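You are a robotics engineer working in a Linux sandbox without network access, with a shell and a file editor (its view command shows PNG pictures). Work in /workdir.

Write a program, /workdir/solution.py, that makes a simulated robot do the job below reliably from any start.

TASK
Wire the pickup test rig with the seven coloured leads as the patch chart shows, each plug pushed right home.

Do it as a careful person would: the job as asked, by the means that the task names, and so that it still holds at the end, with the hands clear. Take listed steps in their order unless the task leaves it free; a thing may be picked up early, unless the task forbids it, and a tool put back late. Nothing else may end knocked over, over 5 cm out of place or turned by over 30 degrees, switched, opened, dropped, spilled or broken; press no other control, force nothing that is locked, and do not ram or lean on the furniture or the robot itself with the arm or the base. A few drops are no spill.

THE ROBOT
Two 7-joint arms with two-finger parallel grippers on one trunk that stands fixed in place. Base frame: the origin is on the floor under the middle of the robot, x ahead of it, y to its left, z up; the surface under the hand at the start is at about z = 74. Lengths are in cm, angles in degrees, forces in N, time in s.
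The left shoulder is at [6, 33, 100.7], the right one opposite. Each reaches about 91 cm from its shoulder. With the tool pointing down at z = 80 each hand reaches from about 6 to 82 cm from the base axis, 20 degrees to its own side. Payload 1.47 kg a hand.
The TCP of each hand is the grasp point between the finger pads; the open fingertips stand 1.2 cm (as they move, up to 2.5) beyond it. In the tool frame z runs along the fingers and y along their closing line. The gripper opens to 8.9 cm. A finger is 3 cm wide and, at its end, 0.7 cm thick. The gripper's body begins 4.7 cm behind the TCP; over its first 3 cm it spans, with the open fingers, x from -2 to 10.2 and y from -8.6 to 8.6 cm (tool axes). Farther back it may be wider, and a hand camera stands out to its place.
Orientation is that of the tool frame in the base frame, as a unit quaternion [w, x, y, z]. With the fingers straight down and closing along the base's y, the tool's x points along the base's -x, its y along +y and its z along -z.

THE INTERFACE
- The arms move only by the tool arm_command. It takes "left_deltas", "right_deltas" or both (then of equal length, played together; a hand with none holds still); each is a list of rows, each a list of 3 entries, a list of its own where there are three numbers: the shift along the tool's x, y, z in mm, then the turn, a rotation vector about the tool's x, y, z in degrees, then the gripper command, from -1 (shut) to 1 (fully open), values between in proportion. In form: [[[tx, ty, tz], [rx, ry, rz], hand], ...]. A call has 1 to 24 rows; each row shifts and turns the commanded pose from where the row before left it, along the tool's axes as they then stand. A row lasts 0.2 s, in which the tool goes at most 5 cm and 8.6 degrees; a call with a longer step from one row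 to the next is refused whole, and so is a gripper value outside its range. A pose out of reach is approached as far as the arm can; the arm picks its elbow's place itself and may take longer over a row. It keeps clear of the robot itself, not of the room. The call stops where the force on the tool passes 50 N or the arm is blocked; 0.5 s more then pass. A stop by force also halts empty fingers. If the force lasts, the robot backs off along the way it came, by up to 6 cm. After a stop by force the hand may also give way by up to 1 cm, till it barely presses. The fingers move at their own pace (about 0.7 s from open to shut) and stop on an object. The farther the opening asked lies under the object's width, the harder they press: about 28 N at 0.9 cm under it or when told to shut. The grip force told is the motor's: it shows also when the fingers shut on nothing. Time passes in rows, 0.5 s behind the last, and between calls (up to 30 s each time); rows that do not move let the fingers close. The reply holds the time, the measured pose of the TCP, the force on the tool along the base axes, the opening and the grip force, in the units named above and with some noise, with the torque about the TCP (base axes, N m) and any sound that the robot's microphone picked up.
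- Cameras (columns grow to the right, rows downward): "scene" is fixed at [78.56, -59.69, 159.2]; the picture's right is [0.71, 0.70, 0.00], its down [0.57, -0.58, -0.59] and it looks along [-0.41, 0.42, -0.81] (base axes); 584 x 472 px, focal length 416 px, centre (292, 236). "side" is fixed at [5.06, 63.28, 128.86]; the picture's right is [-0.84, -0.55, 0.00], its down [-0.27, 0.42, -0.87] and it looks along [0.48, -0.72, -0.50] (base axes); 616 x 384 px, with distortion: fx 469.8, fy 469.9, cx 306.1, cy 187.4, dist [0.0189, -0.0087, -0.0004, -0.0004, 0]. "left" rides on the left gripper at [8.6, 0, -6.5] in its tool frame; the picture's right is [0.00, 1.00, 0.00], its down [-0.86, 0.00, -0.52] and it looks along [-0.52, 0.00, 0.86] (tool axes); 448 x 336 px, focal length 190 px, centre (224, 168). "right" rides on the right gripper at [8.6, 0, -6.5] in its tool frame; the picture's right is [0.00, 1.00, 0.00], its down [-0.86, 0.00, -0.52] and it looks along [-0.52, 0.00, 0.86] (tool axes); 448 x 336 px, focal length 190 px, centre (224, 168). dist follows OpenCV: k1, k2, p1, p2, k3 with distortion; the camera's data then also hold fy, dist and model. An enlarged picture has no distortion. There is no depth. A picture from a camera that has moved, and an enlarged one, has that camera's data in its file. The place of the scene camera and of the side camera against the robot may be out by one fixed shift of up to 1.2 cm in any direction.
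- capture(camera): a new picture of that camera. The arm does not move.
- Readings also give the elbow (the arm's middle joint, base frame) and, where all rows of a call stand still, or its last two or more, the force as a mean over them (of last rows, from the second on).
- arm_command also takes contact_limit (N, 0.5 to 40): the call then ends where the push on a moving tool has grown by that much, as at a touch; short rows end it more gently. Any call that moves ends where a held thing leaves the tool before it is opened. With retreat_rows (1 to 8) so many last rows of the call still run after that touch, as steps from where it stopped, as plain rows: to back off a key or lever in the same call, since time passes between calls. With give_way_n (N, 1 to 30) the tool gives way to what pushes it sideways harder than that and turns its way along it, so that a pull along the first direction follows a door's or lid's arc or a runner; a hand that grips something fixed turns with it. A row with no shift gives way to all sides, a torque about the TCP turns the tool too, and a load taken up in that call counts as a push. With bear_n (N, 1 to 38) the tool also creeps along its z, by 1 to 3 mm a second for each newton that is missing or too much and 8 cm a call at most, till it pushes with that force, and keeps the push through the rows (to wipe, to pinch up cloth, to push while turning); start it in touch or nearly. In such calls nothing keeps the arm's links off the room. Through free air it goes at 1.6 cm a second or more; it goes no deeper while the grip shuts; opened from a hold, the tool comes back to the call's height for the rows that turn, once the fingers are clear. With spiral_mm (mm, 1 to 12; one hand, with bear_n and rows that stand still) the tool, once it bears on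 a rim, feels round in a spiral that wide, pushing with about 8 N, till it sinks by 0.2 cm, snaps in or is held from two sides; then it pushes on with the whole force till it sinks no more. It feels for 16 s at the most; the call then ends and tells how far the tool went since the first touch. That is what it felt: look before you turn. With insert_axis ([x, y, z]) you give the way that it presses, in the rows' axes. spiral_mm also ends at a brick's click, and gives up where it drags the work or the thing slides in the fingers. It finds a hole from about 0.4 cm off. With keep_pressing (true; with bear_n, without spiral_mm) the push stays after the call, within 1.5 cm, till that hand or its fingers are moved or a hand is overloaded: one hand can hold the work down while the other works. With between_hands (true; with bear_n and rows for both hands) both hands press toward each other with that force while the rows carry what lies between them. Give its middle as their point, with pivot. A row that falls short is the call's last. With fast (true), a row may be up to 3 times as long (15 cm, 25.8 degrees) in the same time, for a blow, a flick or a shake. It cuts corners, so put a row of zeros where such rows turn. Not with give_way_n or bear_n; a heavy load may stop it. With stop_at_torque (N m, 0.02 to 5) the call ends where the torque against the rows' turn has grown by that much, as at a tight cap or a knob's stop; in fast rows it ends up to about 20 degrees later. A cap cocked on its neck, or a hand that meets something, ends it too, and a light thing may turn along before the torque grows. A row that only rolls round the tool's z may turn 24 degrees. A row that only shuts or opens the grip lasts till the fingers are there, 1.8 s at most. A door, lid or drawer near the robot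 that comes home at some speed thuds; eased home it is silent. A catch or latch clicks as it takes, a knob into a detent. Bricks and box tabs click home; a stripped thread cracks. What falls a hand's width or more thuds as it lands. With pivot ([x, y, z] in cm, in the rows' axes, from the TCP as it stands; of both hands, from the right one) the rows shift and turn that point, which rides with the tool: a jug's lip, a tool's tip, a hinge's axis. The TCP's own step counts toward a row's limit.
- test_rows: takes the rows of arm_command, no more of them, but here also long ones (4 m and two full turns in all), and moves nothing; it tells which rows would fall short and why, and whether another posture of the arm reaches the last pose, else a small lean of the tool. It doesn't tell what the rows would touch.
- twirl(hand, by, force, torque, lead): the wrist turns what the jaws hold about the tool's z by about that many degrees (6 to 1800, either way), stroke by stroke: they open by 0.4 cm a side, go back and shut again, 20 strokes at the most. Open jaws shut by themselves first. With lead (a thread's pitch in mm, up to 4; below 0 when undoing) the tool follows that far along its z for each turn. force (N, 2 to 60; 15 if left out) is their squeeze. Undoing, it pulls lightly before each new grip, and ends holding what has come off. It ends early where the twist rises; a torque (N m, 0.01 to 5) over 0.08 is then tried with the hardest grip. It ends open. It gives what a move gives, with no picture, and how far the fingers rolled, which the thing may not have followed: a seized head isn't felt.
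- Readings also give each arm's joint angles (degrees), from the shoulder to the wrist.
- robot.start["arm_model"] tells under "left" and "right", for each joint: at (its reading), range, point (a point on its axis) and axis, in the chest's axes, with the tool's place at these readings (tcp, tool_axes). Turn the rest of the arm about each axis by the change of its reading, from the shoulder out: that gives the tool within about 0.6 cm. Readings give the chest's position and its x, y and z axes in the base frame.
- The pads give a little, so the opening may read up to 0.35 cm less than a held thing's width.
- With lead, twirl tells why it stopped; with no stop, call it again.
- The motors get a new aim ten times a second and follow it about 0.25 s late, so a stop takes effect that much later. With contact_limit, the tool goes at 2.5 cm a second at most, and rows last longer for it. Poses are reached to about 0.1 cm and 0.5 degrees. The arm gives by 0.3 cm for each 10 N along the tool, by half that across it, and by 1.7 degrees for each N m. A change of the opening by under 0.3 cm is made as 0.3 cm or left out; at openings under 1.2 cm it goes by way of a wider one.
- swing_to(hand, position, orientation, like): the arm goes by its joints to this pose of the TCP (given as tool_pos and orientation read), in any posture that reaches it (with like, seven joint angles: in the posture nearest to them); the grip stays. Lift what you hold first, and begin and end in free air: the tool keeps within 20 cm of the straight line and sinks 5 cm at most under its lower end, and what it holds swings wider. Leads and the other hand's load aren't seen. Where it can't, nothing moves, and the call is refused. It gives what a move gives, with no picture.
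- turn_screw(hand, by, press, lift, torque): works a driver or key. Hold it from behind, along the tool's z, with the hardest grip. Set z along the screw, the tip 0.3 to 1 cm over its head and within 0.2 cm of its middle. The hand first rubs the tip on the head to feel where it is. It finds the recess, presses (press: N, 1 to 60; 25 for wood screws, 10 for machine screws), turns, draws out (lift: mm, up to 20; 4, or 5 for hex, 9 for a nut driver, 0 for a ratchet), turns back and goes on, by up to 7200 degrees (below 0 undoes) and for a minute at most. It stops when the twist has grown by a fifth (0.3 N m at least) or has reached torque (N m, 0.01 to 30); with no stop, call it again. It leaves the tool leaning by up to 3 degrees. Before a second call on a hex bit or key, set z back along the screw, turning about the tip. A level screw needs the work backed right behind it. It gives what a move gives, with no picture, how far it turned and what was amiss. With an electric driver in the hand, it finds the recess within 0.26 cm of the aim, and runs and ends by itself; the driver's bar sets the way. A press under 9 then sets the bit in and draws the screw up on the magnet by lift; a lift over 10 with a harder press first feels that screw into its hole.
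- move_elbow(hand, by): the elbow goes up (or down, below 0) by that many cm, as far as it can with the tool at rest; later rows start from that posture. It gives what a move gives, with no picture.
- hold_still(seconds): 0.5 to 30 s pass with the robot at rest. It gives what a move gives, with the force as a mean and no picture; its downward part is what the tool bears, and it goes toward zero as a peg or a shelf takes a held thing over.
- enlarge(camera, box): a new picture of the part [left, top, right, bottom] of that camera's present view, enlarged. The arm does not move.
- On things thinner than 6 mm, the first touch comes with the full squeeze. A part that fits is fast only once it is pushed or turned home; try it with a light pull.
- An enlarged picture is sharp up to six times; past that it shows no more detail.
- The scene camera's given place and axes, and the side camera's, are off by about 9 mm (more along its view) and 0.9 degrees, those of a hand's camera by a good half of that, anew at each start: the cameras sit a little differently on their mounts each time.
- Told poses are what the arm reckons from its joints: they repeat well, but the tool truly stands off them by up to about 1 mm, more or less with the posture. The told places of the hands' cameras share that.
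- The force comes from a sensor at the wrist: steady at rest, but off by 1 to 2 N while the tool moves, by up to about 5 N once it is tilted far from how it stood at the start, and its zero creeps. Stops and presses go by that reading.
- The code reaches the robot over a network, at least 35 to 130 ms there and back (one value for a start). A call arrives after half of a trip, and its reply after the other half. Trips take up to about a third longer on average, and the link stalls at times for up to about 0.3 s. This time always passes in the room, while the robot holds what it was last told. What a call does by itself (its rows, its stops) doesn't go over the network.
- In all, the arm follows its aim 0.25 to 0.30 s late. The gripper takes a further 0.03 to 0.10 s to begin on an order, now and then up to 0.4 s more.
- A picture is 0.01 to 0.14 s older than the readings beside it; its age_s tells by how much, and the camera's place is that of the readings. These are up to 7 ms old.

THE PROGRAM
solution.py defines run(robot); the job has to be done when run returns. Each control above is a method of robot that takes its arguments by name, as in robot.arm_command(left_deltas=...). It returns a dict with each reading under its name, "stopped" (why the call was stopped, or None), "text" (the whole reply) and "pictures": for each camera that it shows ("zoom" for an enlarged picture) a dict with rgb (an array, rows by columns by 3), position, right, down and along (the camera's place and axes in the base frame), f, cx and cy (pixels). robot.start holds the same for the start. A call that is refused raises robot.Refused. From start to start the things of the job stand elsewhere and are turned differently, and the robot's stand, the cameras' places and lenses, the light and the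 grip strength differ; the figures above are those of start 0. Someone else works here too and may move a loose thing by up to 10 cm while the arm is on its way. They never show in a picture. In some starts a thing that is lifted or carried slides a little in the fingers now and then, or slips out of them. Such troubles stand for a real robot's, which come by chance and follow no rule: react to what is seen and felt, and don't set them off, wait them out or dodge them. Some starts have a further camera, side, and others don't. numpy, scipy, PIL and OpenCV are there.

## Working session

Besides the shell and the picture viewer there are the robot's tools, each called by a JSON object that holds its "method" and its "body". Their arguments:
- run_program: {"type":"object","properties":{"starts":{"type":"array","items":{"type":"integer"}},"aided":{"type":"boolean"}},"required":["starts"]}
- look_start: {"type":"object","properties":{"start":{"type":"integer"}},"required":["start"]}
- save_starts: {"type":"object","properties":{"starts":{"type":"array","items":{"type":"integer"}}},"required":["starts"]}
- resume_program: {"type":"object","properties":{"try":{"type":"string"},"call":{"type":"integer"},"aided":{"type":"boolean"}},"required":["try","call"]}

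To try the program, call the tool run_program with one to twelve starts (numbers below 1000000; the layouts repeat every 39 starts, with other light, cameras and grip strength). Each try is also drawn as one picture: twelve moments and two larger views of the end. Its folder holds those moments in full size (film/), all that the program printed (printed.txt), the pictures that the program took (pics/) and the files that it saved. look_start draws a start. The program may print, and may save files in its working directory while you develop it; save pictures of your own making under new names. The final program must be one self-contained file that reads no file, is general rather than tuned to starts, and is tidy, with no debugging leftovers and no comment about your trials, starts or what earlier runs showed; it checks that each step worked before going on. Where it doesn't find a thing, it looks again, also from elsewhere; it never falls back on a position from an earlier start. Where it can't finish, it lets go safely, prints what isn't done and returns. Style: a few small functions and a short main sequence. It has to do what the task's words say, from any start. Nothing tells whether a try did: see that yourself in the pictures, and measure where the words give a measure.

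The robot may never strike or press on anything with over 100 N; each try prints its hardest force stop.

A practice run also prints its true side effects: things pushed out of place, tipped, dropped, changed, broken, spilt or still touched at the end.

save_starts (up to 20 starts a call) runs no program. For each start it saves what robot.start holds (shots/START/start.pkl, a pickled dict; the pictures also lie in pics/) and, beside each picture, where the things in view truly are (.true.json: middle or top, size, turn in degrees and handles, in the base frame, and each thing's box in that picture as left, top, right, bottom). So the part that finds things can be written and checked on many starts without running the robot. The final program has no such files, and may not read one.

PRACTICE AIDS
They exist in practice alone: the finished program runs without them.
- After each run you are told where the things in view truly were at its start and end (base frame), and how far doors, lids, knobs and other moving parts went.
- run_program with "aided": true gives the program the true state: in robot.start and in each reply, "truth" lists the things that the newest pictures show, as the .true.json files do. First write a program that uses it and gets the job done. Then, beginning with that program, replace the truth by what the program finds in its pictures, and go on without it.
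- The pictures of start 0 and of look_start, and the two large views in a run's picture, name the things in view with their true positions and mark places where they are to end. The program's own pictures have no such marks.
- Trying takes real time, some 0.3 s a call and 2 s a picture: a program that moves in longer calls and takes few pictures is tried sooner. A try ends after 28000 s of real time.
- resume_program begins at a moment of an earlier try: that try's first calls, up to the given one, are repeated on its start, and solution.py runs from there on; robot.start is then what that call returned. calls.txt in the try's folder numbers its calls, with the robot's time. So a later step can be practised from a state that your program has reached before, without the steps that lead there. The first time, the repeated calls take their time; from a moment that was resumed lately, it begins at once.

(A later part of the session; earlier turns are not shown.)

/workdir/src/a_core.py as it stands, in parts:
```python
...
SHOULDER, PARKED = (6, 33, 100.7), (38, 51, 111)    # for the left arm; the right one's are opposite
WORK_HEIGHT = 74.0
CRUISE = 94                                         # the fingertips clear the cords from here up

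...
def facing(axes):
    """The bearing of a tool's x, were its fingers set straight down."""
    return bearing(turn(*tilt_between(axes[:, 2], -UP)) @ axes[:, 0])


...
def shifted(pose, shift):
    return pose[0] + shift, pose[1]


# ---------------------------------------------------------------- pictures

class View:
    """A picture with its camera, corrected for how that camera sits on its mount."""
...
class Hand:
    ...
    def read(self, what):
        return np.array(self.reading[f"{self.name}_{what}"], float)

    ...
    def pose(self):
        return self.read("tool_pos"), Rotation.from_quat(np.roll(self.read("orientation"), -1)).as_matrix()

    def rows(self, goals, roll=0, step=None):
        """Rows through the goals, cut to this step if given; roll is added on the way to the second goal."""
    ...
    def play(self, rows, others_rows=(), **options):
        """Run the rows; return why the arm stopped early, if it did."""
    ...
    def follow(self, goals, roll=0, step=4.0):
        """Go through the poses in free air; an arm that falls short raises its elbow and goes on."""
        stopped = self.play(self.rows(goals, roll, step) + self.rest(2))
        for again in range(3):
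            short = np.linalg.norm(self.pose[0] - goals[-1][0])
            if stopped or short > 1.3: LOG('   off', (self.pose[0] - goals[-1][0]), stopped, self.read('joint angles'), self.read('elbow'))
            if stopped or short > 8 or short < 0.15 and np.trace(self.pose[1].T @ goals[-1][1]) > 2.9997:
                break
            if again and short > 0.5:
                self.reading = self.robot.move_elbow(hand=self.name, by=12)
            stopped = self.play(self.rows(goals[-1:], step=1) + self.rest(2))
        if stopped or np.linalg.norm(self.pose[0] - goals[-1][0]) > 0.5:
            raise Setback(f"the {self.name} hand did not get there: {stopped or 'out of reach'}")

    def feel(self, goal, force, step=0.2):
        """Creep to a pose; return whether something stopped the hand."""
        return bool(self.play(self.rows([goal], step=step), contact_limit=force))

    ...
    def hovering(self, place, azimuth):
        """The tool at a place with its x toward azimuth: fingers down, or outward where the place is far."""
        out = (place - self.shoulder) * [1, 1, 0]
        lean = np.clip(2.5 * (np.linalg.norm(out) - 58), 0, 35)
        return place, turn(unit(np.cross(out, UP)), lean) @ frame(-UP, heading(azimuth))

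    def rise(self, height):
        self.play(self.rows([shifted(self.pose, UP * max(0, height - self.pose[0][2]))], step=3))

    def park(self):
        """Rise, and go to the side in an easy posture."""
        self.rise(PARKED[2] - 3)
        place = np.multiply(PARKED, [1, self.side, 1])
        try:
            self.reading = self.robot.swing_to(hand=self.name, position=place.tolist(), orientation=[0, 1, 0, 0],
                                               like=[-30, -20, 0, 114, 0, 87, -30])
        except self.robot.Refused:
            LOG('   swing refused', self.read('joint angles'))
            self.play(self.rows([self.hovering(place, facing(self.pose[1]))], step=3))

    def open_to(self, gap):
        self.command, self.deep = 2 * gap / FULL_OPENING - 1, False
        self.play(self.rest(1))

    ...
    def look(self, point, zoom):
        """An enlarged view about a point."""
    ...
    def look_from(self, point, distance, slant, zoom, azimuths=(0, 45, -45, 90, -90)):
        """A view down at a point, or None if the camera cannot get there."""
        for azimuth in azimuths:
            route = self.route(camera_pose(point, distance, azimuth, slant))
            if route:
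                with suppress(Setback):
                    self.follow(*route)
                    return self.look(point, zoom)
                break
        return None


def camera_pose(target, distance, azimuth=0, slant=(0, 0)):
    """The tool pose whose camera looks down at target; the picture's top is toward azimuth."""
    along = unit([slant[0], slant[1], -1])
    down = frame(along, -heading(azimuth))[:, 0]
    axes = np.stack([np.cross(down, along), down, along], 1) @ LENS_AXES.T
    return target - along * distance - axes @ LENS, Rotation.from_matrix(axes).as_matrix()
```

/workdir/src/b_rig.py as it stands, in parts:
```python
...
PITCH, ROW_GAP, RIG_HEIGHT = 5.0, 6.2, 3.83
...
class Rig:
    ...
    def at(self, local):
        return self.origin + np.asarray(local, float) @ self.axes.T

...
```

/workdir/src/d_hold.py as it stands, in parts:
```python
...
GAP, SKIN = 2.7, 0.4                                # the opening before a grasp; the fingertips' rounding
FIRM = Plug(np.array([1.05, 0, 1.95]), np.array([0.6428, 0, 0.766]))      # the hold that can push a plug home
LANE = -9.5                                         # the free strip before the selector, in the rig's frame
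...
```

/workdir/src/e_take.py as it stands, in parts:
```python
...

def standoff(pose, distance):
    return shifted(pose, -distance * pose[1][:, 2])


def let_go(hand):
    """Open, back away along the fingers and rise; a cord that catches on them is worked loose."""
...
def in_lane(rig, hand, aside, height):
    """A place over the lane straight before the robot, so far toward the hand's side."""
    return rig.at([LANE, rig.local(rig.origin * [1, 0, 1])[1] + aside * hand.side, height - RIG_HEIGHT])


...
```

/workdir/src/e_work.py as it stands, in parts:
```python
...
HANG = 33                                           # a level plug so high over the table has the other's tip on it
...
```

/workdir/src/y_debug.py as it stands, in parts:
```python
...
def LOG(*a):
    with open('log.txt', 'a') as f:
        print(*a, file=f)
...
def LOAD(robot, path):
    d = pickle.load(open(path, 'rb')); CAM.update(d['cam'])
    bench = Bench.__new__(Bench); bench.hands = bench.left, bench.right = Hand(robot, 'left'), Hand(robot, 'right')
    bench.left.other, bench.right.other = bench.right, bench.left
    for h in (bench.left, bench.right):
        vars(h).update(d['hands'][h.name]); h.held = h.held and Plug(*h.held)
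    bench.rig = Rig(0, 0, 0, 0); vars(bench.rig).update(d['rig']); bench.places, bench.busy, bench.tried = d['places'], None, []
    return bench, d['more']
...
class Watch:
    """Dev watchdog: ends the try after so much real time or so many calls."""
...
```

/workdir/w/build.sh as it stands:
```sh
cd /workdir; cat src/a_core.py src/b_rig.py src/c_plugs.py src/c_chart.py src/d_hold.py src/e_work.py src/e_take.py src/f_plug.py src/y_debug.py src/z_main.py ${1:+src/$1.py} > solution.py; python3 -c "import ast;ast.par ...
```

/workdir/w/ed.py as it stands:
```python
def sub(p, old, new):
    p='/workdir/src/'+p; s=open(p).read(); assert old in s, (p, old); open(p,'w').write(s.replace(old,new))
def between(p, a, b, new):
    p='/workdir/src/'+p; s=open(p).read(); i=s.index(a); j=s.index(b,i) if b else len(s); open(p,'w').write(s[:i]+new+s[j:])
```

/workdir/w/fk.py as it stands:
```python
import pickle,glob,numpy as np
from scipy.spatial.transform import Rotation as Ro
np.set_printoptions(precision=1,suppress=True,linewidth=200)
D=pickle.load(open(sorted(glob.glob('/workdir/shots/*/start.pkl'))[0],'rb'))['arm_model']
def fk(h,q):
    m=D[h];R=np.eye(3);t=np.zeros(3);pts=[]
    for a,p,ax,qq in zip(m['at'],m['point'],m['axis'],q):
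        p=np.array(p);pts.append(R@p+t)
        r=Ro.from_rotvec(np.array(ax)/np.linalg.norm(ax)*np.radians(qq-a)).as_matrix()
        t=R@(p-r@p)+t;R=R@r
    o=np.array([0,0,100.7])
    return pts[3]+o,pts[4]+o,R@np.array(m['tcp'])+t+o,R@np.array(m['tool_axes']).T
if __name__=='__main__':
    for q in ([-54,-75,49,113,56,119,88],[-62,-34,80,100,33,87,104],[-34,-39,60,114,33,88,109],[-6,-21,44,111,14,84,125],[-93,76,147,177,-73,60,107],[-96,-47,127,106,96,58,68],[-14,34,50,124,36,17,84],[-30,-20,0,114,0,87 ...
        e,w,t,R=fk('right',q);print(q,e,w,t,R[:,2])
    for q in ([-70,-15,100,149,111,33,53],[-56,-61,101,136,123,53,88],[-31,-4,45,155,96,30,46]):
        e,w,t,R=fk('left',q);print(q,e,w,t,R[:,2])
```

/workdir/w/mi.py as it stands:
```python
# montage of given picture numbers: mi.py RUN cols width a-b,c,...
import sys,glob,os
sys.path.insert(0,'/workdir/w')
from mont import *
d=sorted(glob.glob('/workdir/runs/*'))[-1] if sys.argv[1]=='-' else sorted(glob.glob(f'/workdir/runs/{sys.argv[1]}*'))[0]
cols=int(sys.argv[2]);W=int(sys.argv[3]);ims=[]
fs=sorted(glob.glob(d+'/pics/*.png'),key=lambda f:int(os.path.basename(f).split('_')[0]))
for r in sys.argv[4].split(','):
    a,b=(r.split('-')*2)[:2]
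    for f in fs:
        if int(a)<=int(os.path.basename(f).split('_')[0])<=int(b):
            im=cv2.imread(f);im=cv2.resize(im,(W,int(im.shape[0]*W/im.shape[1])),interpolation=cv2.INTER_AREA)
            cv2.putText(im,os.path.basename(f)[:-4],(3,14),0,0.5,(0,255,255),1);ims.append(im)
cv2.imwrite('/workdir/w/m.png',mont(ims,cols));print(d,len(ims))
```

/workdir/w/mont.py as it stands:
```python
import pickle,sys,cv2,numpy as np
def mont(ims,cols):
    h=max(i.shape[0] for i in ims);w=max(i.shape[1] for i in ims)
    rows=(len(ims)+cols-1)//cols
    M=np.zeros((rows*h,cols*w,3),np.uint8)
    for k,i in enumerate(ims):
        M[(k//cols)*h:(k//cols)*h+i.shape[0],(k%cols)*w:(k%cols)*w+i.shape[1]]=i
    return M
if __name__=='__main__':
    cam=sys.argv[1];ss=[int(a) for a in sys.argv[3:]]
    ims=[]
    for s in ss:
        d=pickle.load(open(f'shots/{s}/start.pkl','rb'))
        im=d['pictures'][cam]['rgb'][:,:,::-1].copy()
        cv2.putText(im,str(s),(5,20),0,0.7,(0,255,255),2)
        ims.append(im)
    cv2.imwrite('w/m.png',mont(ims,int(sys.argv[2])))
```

{"method": "resume_program", "body": {"try": "046_start60", "call": 292}}

```text
start 60: the program ran to its end; ended at 471 s after 16 calls; force stops 0; side effects: tr blue lead a is still touched; tr blue lead is still touched; picture: runs/047_start60/film.png
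truly, at the start (base frame, cm): green patch lead middle [39.7, 42.7, 74.3]; green plug middle [49.3, 40.0, 74.7], turned -118.0 degrees; green plug middle [47.3, 36.3, 74.7], turned -118.0 degrees; red patch lead middle [36.4, 29.6, 74.3]; red plug middle [46.2, 31.0, 74.7], turned -94.0 degrees; red plug middle [46.0, 26.8, 74.7], turned -94.0 degrees; white patch lead middle [71.6, 44.0, 74.3]; white plug middle [61.7, 44.4, 74.7], turned 100.0 degrees; white plug middle [62.4, 40.3, 74.7], turned 99.0 degrees; purple patch lead middle [68.8, 30.9, 74.3]; purple plug middle [59.6, 34.7, 74.7], turned 79.0 degrees; purple plug middle [58.8, 30.6, 74.7], turned 79.0 degrees; blue patch lead middle [36.8, -22.4, 74.3]; blue plug middle [44.1, -15.6, 74.7], turned -59.0 degrees; blue plug middle [46.2, -19.2, 74.7], turned -59.0 degrees; orange patch lead middle [36.0, -36.4, 74.2]
truly, at the end (base frame, cm): green patch lead middle [39.7, 42.7, 74.3]; green plug middle [49.3, 40.0, 74.7], turned -118.0 degrees; green plug middle [47.3, 36.3, 74.7], turned -118.0 degrees; red patch lead middle [58.5, 11.9, 81.4]; red plug middle [53.0, 8.8, 78.1], turned 25.0 degrees; red plug middle [59.2, 18.8, 78.1], turned -169.0 degrees; white patch lead middle [71.6, 44.0, 74.3]; white plug middle [61.7, 44.4, 74.7], turned 100.0 degrees; white plug middle [62.4, 40.3, 74.7], turned 99.0 degrees; purple patch lead middle [68.8, 30.9, 74.3]; purple plug middle [59.6, 34.7, 74.7], turned 79.0 degrees; purple plug middle [58.8, 30.6, 74.7], turned 79.0 degrees; blue patch lead middle [55.3, 16.5, 92.7]; blue plug middle [46.9, 20.6, 94.2], turned -14.0 degrees; blue plug middle [59.2, 13.8, 78.1], turned -170.0 degrees; orange patch lead middle [36.0, -36.4, 74.2]
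```

```bash
cd /workdir; cat runs/047_start60/log.txt; python3 w/mi.py 047_start60 4 400 1-2000
```

```text
True [-0.08 -1.01  1.15] [-0.6  1.5 -1.2]
False [-0.05  0.12 14.64] [-0.2 -0.1 -3.7]
/workdir/runs/047_start60 10
```

View /workdir/w/m.png

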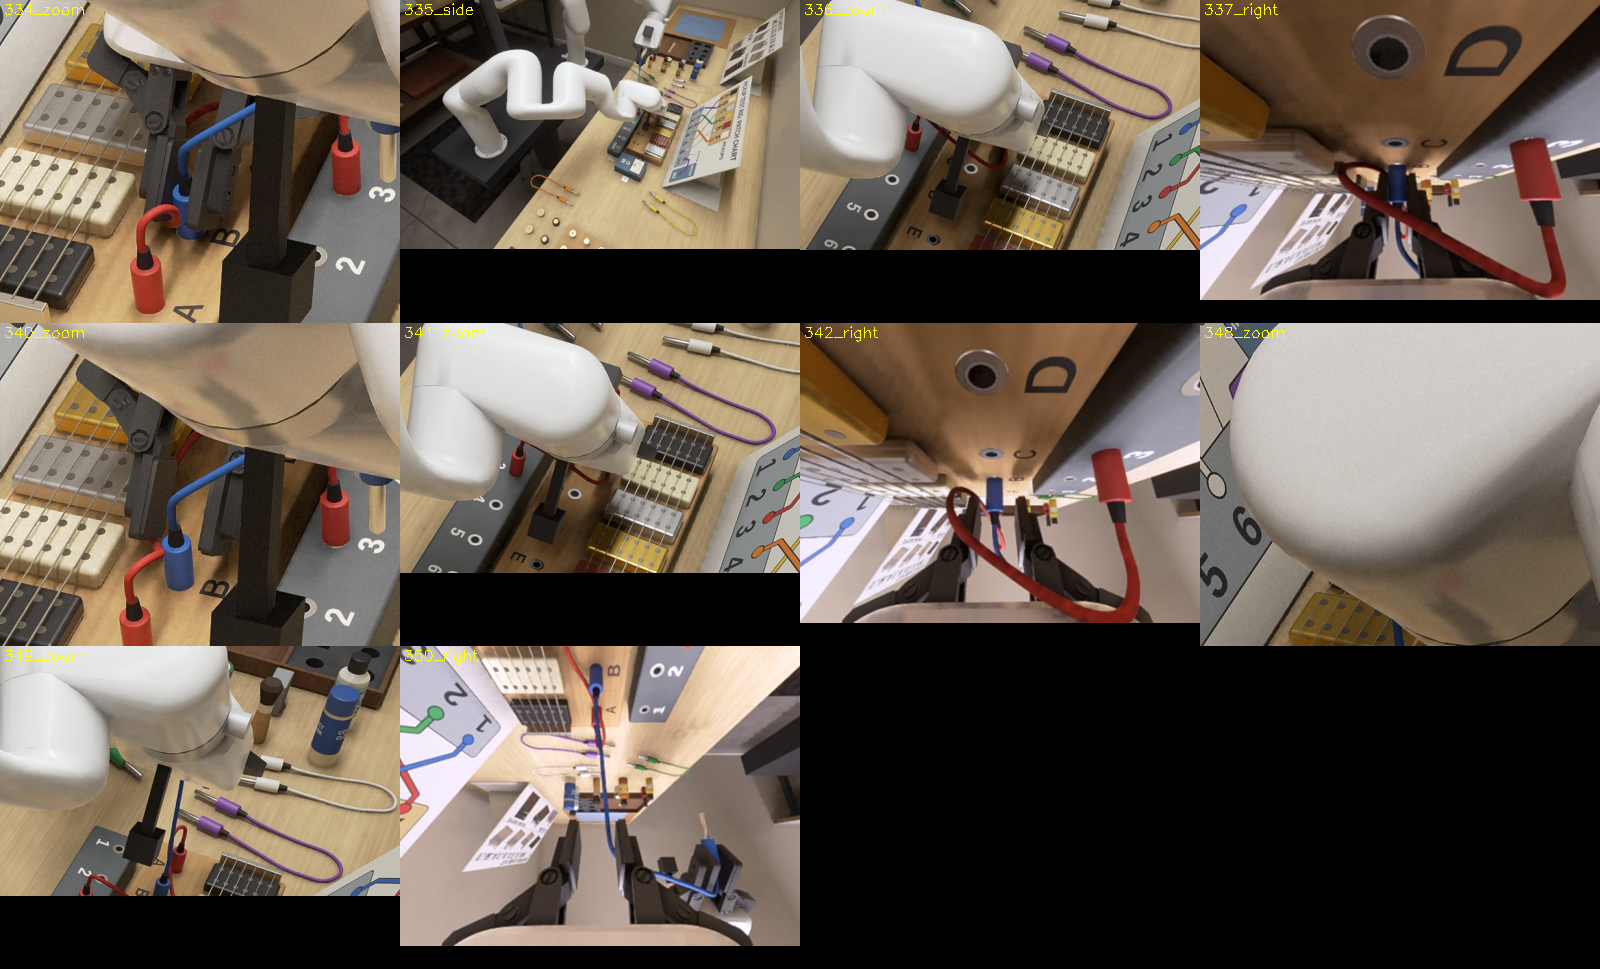

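```bash
cd /workdir; python3 - <<'E'
import glob,collections
for d in sorted(glob.glob('runs/046_*')):
    out=[];cur=None
    for l in open(d+'/log.txt'):
        if l.startswith('   tip'): cur=[l.split()[1][0]+l.split()[2]];out.append(cur)
        elif l.startswith('SETB'): cur=['setb'];out.append(cur)
        elif l.startswith('   caught'): cur.append(l.split('[')[2].split(']')[0].split()[-1])
    print(d[-2:],' | '.join(' '.join(c) for c in out if len(c)>1))
E
```

```text
50 
56 rB -1.76 -2.26 -2.3 -2.27 -2.32 -2.25 -2.4 | rE -5.94 -5.38
57 rB -1.32 -2.38 -2.39 -2.53 -2.45 -2.46 -2.77 | rE -5.6 -4.95
58 rD -8.92 -1.39 | rE -5.16 -4.52
59 l1 -4.59 -4.29 | rE -5.56 -5.09
60 rB -1.34 -2.37 -2.97 -2.85 -2.87 -2.87 -2.89 | rC -9.14 | rE -5.97 -5.5
61 l1 -4.8 -4.39 | l2 -2.54 -5.48
62 rE -5.62 -5.2
63 l1 -4.41 -3.94 | rD -8.63 -7.25 -8.76 -6.7
64 l1 -4.14 -3.9 | l2 -2.69 -4.96 -7.65
```

```bash
cd /workdir; cat > src/z_r2.py <<'E'

def shots(bench, hand):
    hand.other.look(hand.pose[0] - 2 * hand.pose[1][:, 2], 2.2)
    hand.robot.capture(camera=hand.name)

def run(robot):
    robot = Watch(robot)
    bench, _ = LOAD(robot, '/workdir/runs/046_start60/state_282.6.pkl')
    for h in bench.hands:
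        h.command, h.deep, h.held = -1, True, FIRM
    hand = bench.right
    shots(bench, hand)
    hand.open_to(GAP)
    start = hand.pose
    for k in range(3):
        LOG(hand.feel(standoff(start, 10), 5, step=0.3), hand.pose[0] - start[0], hand.read('force'), hand.read('moment'), hand.other.read('force'), hand.reading['stopped'])
        shots(bench, hand)
E
sh w/build.sh z_r2
```

```text
(no output)
```

{"method": "resume_program", "body": {"try": "046_start60", "call": 292}}

```text
start 60: the program ran to its end; ended at 461 s after 12 calls; force stops 0; side effects: tr blue lead a is still touched; tr red lead is still touched; picture: runs/048_start60/film.png
truly, at the start (base frame, cm): green patch lead middle [39.7, 42.7, 74.3]; green plug middle [49.3, 40.0, 74.7], turned -118.0 degrees; green plug middle [47.3, 36.3, 74.7], turned -118.0 degrees; red patch lead middle [36.4, 29.6, 74.3]; red plug middle [46.2, 31.0, 74.7], turned -94.0 degrees; red plug middle [46.0, 26.8, 74.7], turned -94.0 degrees; white patch lead middle [71.6, 44.0, 74.3]; white plug middle [61.7, 44.4, 74.7], turned 100.0 degrees; white plug middle [62.4, 40.3, 74.7], turned 99.0 degrees; purple patch lead middle [68.8, 30.9, 74.3]; purple plug middle [59.6, 34.7, 74.7], turned 79.0 degrees; purple plug middle [58.8, 30.6, 74.7], turned 79.0 degrees; blue patch lead middle [36.8, -22.4, 74.3]; blue plug middle [44.1, -15.6, 74.7], turned -59.0 degrees; blue plug middle [46.2, -19.2, 74.7], turned -59.0 degrees; orange patch lead middle [36.0, -36.4, 74.2]
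truly, at the end (base frame, cm): green patch lead middle [39.7, 42.7, 74.3]; green plug middle [49.3, 40.0, 74.7], turned -118.0 degrees; green plug middle [47.3, 36.3, 74.7], turned -118.0 degrees; red patch lead middle [58.4, 11.2, 82.2]; red plug middle [53.0, 8.7, 78.1], turned 25.0 degrees; red plug middle [59.2, 18.8, 78.1], turned -169.0 degrees; white patch lead middle [71.6, 44.0, 74.3]; white plug middle [61.7, 44.4, 74.7], turned 100.0 degrees; white plug middle [62.4, 40.3, 74.7], turned 99.0 degrees; purple patch lead middle [68.8, 30.9, 74.3]; purple plug middle [59.6, 34.7, 74.7], turned 79.0 degrees; purple plug middle [58.8, 30.6, 74.7], turned 79.0 degrees; blue patch lead middle [51.8, 15.2, 91.2]; blue plug middle [46.9, 20.7, 94.2], turned -14.0 degrees; blue plug middle [59.2, 13.8, 78.1], turned -170.0 degrees; orange patch lead middle [36.0, -36.4, 74.2]
```

```bash
cd /workdir; cut -c1-260 runs/048_start60/log.txt; python3 w/mi.py 048_start60 4 400 1-2000
```

```text
True [-0.13 -0.95  1.04] [-0.1  0.9 -1. ] [ 0.04 -0.01 -0.01] [0.3 0.4 0.2] stopped in row 8 (right hand): the force on the tool changed by as much as was asked; the commanded pose now lies on the row's line, as far along as the tool got
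True [-0.12 -1.22  1.45] [-1.1  2.2 -2.1] [ 0.04 -0.11 -0.11] [0.1 0.5 0.2] stopped in row 5 (right hand): the force on the tool changed by as much as was asked; the commanded pose now lies on the row's line, as far along as the tool got
True [-0.17 -1.39  1.54] [-1.2  2.4 -2.6] [ 0.1  -0.11 -0.12] [0.2 0.1 0.3] stopped in row 4 (right hand): the force on the tool changed by as much as was asked; the commanded pose now lies on the row's line, as far along as the tool got
/workdir/runs/048_start60 8
```

View /workdir/w/m.png

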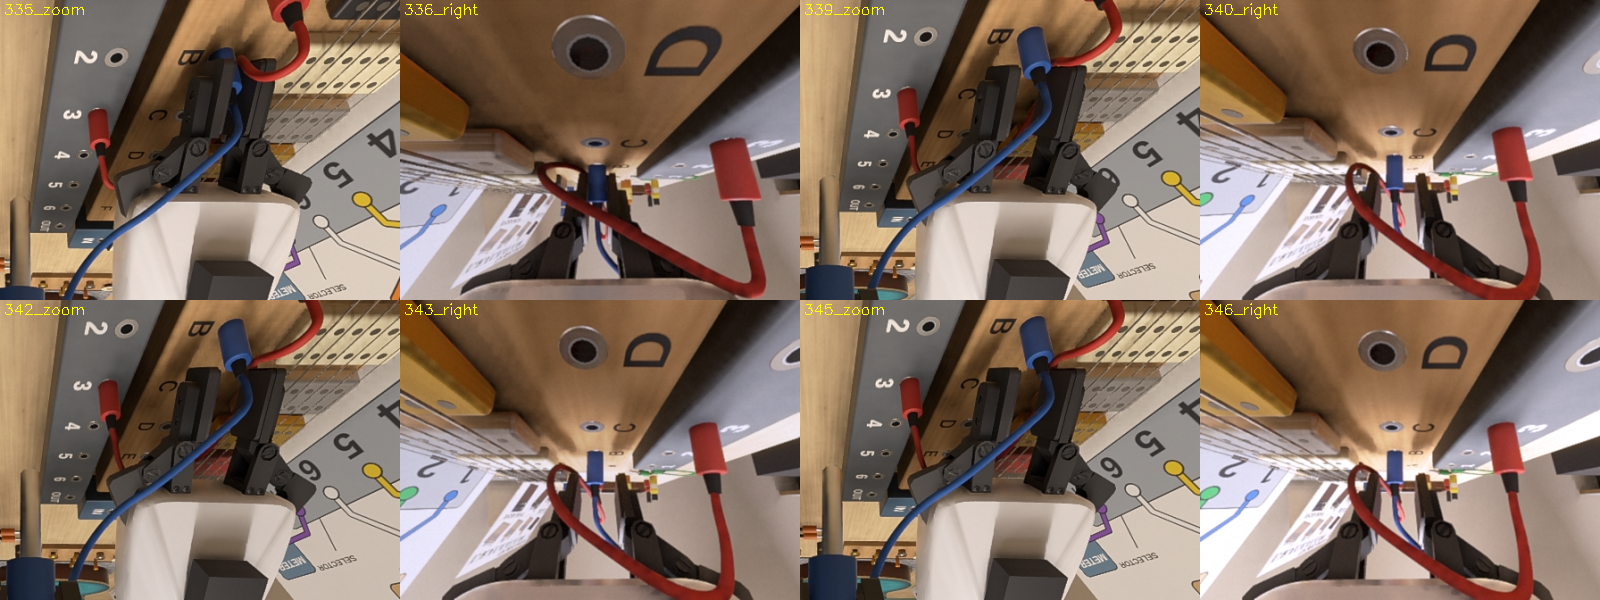

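```bash
cd /workdir; python3 - <<'E'
exec(open('w/fk.py').read().split("if __name__")[0])
for j4 in (140,150,160,165,170,177,181):
    e,w,t,R=fk('left',[0,0,0,j4,0,80,0]);print(j4,np.linalg.norm(w-[6,33,100.7]).round(1),np.linalg.norm(e-[6,33,100.7]).round(1),np.linalg.norm(w-e).round(1))
for q in ([81.3,-74.8,11.7,176.7,-36.5,98.7,137.5],[116,-78.8,-14.7,181.3,-62.1,105.7,113.4],[-16,-14,33,165,102,33,44],[55,62.6,-6,62.4,30.8,17.1,147.8]):
    e,w,t,R=fk('left',q);print(e,w,t,R[:,2],np.linalg.norm(t-24.7*R[:,2]-[6,33,100.7]).round(1))
E
grep -h "tip left OUT" runs/046*/log.txt | cut -c1-100
```

```text
140 34.2 29.8 35.1
150 29.3 29.8 35.1
160 24.2 29.8 35.1
165 21.7 29.8 35.1
170 19.1 29.8 35.1
177 15.5 29.8 35.1
181 13.4 29.8 35.1
[  0.9  59.5 113.3] [  4.2  24.5 113.7] [23.1 27.  96.2] [ 0.7  0.4 -0.6] 18.8
[ 19.4  57.4 111.4] [  5.6  25.1 111.3] [24.  19.5 94.1] [ 0.8  0.  -0.6] 16.8
[  4.1  29.5 130.2] [ 26.6  26.7 103.4] [37.5 19.3 81.1] [ 0.3 -0.6 -0.8] 23.1
[ 22.7  10.  109.6] [ 43.6 -14.9  96.4] [ 57.7 -30.8  81.7] [ 0.3 -0.6 -0.8] 66.4
   tip left OUT 120 [ 0.06  0.04 -3.08] [ 19.  26.  41. 141.  28. -24. 141.]
   tip left OUT 120 [-0.17 -0.15 -3.08] [ 24.  40.  24. 112.   6.  -9. 151.]
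   tip left OUT 120 [-0.11 -0.09 -3.19] [-81. -63. 122.  91. 101.  35. 114.]
   tip left OUT 120 [-0.13 -0.06 -3.15] [ 14.  37.  31. 119.  13.  -8. 141.]
   tip left OUT 120 [-0.14 -0.07 -3.18] [-83. -72. 118.  79.  99.  37. 126.]
   tip left OUT 120 [-0.28 -0.15 -3.21] [ 17.  38.  35. 113.  57.  -8.  99.]
   tip left OUT 120 [ 0.01  0.   -3.11] [ 28.  36.  27. 118.  32. -12. 132.]
   tip left OUT 120 [-0.21 -0.09 -3.16] [-75. -51. 116. 119. 114.  41.  87.]
   tip left OUT 120 [-0.09 -0.01 -3.15] [118.  47. -72. 133. 119.  43.  81.]
```

```bash
cd /workdir; cp -r src w/src_046; cat > w/p1.py <<'E'
exec(open('/workdir/w/ed.py').read())
# ---- posture
sub('a_core.py','''WORK_HEIGHT = 74.0
''','''WRIST = 24.7                                        # how far it lies behind the TCP
WORK_HEIGHT = 74.0
''')
between('a_core.py','    def park(self):','    def open_to(','''    def raise_elbow(self):
        with suppress(self.robot.Refused):
            self.reading = self.robot.move_elbow(hand=self.name, by=15)

    def park(self):
        """Rise, and go to the side in an easy posture."""
        self.rise(PARKED[2] - 3)
        place = np.multiply(PARKED, [1, self.side, 1])
        for _ in range(3):
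            with suppress(self.robot.Refused):
                self.reading = self.robot.swing_to(hand=self.name, position=place.tolist(), orientation=[0, 1, 0, 0],
                                                   like=[-30, -20, 0, 114, 0, 87, -30])
                return
            LOG('   swing refused', self.read('joint angles'))
            self.play(self.rows([self.hovering(place, facing(self.pose[1]))], step=3))
            self.raise_elbow()

''')
sub('a_core.py','''                self.reading = self.robot.move_elbow(hand=self.name, by=12)
''','''                self.raise_elbow()
''')
sub('a_core.py','''            route = self.route(camera_pose(point, distance, azimuth, slant))
''','''            pose = camera_pose(point, distance, azimuth, slant)
            route = np.linalg.norm(standoff(pose, WRIST)[0] - self.shoulder) > 27 and self.route(pose)
''')
sub('e_take.py','''def standoff(pose, distance):
    return shifted(pose, -distance * pose[1][:, 2])


''','')
sub('a_core.py','''    return pose[0] + shift, pose[1]
''','''    return pose[0] + shift, pose[1]


def standoff(pose, distance):
    return shifted(pose, -distance * pose[1][:, 2])
''')
E
python3 w/p1.py; cat w/ed.py; cat > src/z_t6.py <<'E'

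def run(robot):
    robot = Watch(robot)
    bench, _ = LOAD(robot, sorted(__import__('glob').glob('/workdir/runs/046_start50/state_*.pkl'))[0])
    rig = bench.rig
    def show(tag, h): LOG('  ', tag, h.read('elbow').round(), h.read('joint angles').round())
    for h in bench.hands: h.command = 0; h.park()
    for name, x, y, face in [('right', 21.8, -47.9, 162), ('right', 0, -55, 10), ('right', 10, -50, -160), ('left', 10, 15, -170), ('left', -2, 10, 5), ('left', 20, 12, 160), ('right', -10, -30, 120), ('left', -10, 10, -120)]:
      for variant in (0, 1):
        hand = getattr(bench, name)
        LOG(name, x, y, face, variant)
        try:
            pose = hand.hovering(rig.at([x, y, 17]), face)
            corner = rig.at([LANE, max(y, 12) if y > 3 else min(y, -45) if y < -37 else y, HANG + 4 - RIG_HEIGHT])
            way = [hand.hovering(place, face) for place in (np.r_[pose[0][:2], corner[2]], corner)]
            hand.follow(*hand.route(pose, way)); show('pick', hand)
            hand.follow(way, step=2.5); show('corner', hand)
            high, low = (hand.hovering(in_lane(rig, hand, 3, HANG + lift), 90 * hand.side) for lift in (2, -2.5))
            if variant:
                hand.follow(*hand.route(hand.hovering(corner, 90 * hand.side)), step=2.5); show('rolled', hand)
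                hand.raise_elbow(); show('raised', hand)
            LOG('   test', bool(hand.route(high, [low])))
            hand.follow(*hand.route(high), step=2.5); show('high', hand)
            hand.follow([low], step=1); show('low', hand)
        except (Setback, TypeError) as e:
            LOG('SETBACK', e)
        hand.park()
E
sh w/build.sh z_t6
```

```text
def sub(p, old, new):
    p='/workdir/src/'+p; s=open(p).read(); assert old in s, (p, old); open(p,'w').write(s.replace(old,new))
def between(p, a, b, new):
    p='/workdir/src/'+p; s=open(p).read(); i=s.index(a); j=s.index(b,i) if b else len(s); open(p,'w').write(s[:i]+new+s[j:])
```

{"method": "run_program", "body": {"starts": [50]}}

```text
start 50: the program ran to its end; ended at 416 s after 210 calls; force stops 0; side effects: none; picture: runs/049_start50/film.png
truly, at the start (base frame, cm): green patch lead middle [26.6, 36.1, 74.3]; green plug middle [35.5, 40.5, 74.7], turned -76.0 degrees; green plug middle [36.5, 36.4, 74.7], turned -76.0 degrees; red patch lead middle [27.0, 29.0, 74.3]; red plug middle [36.4, 32.0, 74.7], turned -84.0 degrees; red plug middle [36.9, 27.8, 74.7], turned -84.0 degrees; white patch lead middle [57.3, 42.7, 74.3]; white plug middle [47.4, 42.7, 74.7], turned 102.0 degrees; white plug middle [48.3, 38.6, 74.7], turned 102.0 degrees; purple patch lead middle [64.6, 26.2, 74.3]; purple plug middle [56.1, 30.5, 74.7], turned 67.0 degrees; purple plug middle [54.4, 26.6, 74.7], turned 67.0 degrees; blue patch lead middle [25.8, -29.3, 74.3]; blue plug middle [32.3, -21.8, 74.7], turned -53.0 degrees; blue plug middle [34.9, -25.1, 74.7], turned -53.0 degrees; orange patch lead middle [32.1, -38.6, 74.3]
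truly, at the end (base frame, cm): green patch lead middle [26.6, 36.1, 74.3]; green plug middle [35.5, 40.5, 74.7], turned -76.0 degrees; green plug middle [36.5, 36.4, 74.7], turned -76.0 degrees; red patch lead middle [27.0, 29.0, 74.3]; red plug middle [36.4, 32.0, 74.7], turned -84.0 degrees; red plug middle [36.9, 27.8, 74.7], turned -84.0 degrees; white patch lead middle [57.3, 42.7, 74.3]; white plug middle [47.4, 42.7, 74.7], turned 102.0 degrees; white plug middle [48.3, 38.6, 74.7], turned 102.0 degrees; purple patch lead middle [64.6, 26.2, 74.3]; purple plug middle [56.1, 30.5, 74.7], turned 67.0 degrees; purple plug middle [54.4, 26.6, 74.7], turned 67.0 degrees; blue patch lead middle [25.8, -29.3, 74.3]; blue plug middle [32.3, -21.8, 74.7], turned -53.0 degrees; blue plug middle [34.9, -25.1, 74.7], turned -53.0 degrees; orange patch lead middle [32.1, -38.6, 74.3]
```

```bash
cd /workdir; sed 's/  */ /g; s/\. / /g; s/\.\]/]/g' runs/049_start50/log.txt | awk '/^(right|left)/{printf "\n%s:",$0;next} /pick|off/{next} {sub(/\] \[.*/,"]"); printf "%s",$0}' | cut -c1-220
```

```text
right 21.8 -47.9 162 0: corner [-12 -31 124] test True high [ -6 -8 112]SETBACK the right hand did not get there: out of reach
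right 21.8 -47.9 162 1: corner [-12 -31 124] rolled [ 8 -5 110] raised [-12 -29 124] test True high [ -6 -26 127] low [ -7 -26 127]
right 0 -55 10 0: corner [-11 -27 124] test True high [ -8 -12 117] low [-10 -14 117]
right 0 -55 10 1: corner [-11 -27 124] rolled [ -5 -15 122] raised [-11 -28 124] test True high [ -7 -26 127] low [ -7 -26 126]
right 10 -50 -160 0: corner [-10 -20 122] test True high [ -7 -25 126] low [ -8 -25 126]
right 10 -50 -160 1: corner [ -9 -20 122] rolled [-12 -28 124] raised [-12 -28 124] test True high [ -7 -26 127] low [ -7 -26 126]
left 10 15 -170 0: corner [-12 39 124] test True high [ -6 8 112]SETBACK the left hand did not get there: out of reach
left 10 15 -170 1: corner [-12 39 124] rolled [ 1 9 117] raised [-11 24 123] test True high [ -8 21 124] low [-10 21 123]
left -2 10 5 0: corner [-12 26 123] test True high [ -9 14 118] low [-10 14 116]
left -2 10 5 1: corner [-12 27 124] rolled [ -8 16 120] raised [-12 31 124] test True high [ -5 28 128] low [ -6 28 128]
left 20 12 160 0: corner [-12 24 123] test True high [ -5 29 128] low [ -5 29 128]
left 20 12 160 1: corner [-11 24 123] rolled [-12 33 124] raised [-12 33 124] test True high [ -4 30 129] low [ -5 30 128]
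right -10 -30 120 0: corner [ -6 -35 128] test True high [ -9 -17 121] low [-10 -17 120]
right -10 -30 120 1: corner [ -6 -35 128] rolled [-10 -16 120] raised [ -5 -36 128] test True high [ -1 -34 130] low [ -1 -34 129]
left -10 10 -120 0: corner [-12 37 124] test True high [ -8 12 116] low [-10 14 116]
left -10 10 -120 1: corner [-12 37 124] rolled [ -4 11 118] raised [-12 26 124] test True high [ -7 24 126] low [ -8 24 125]
```

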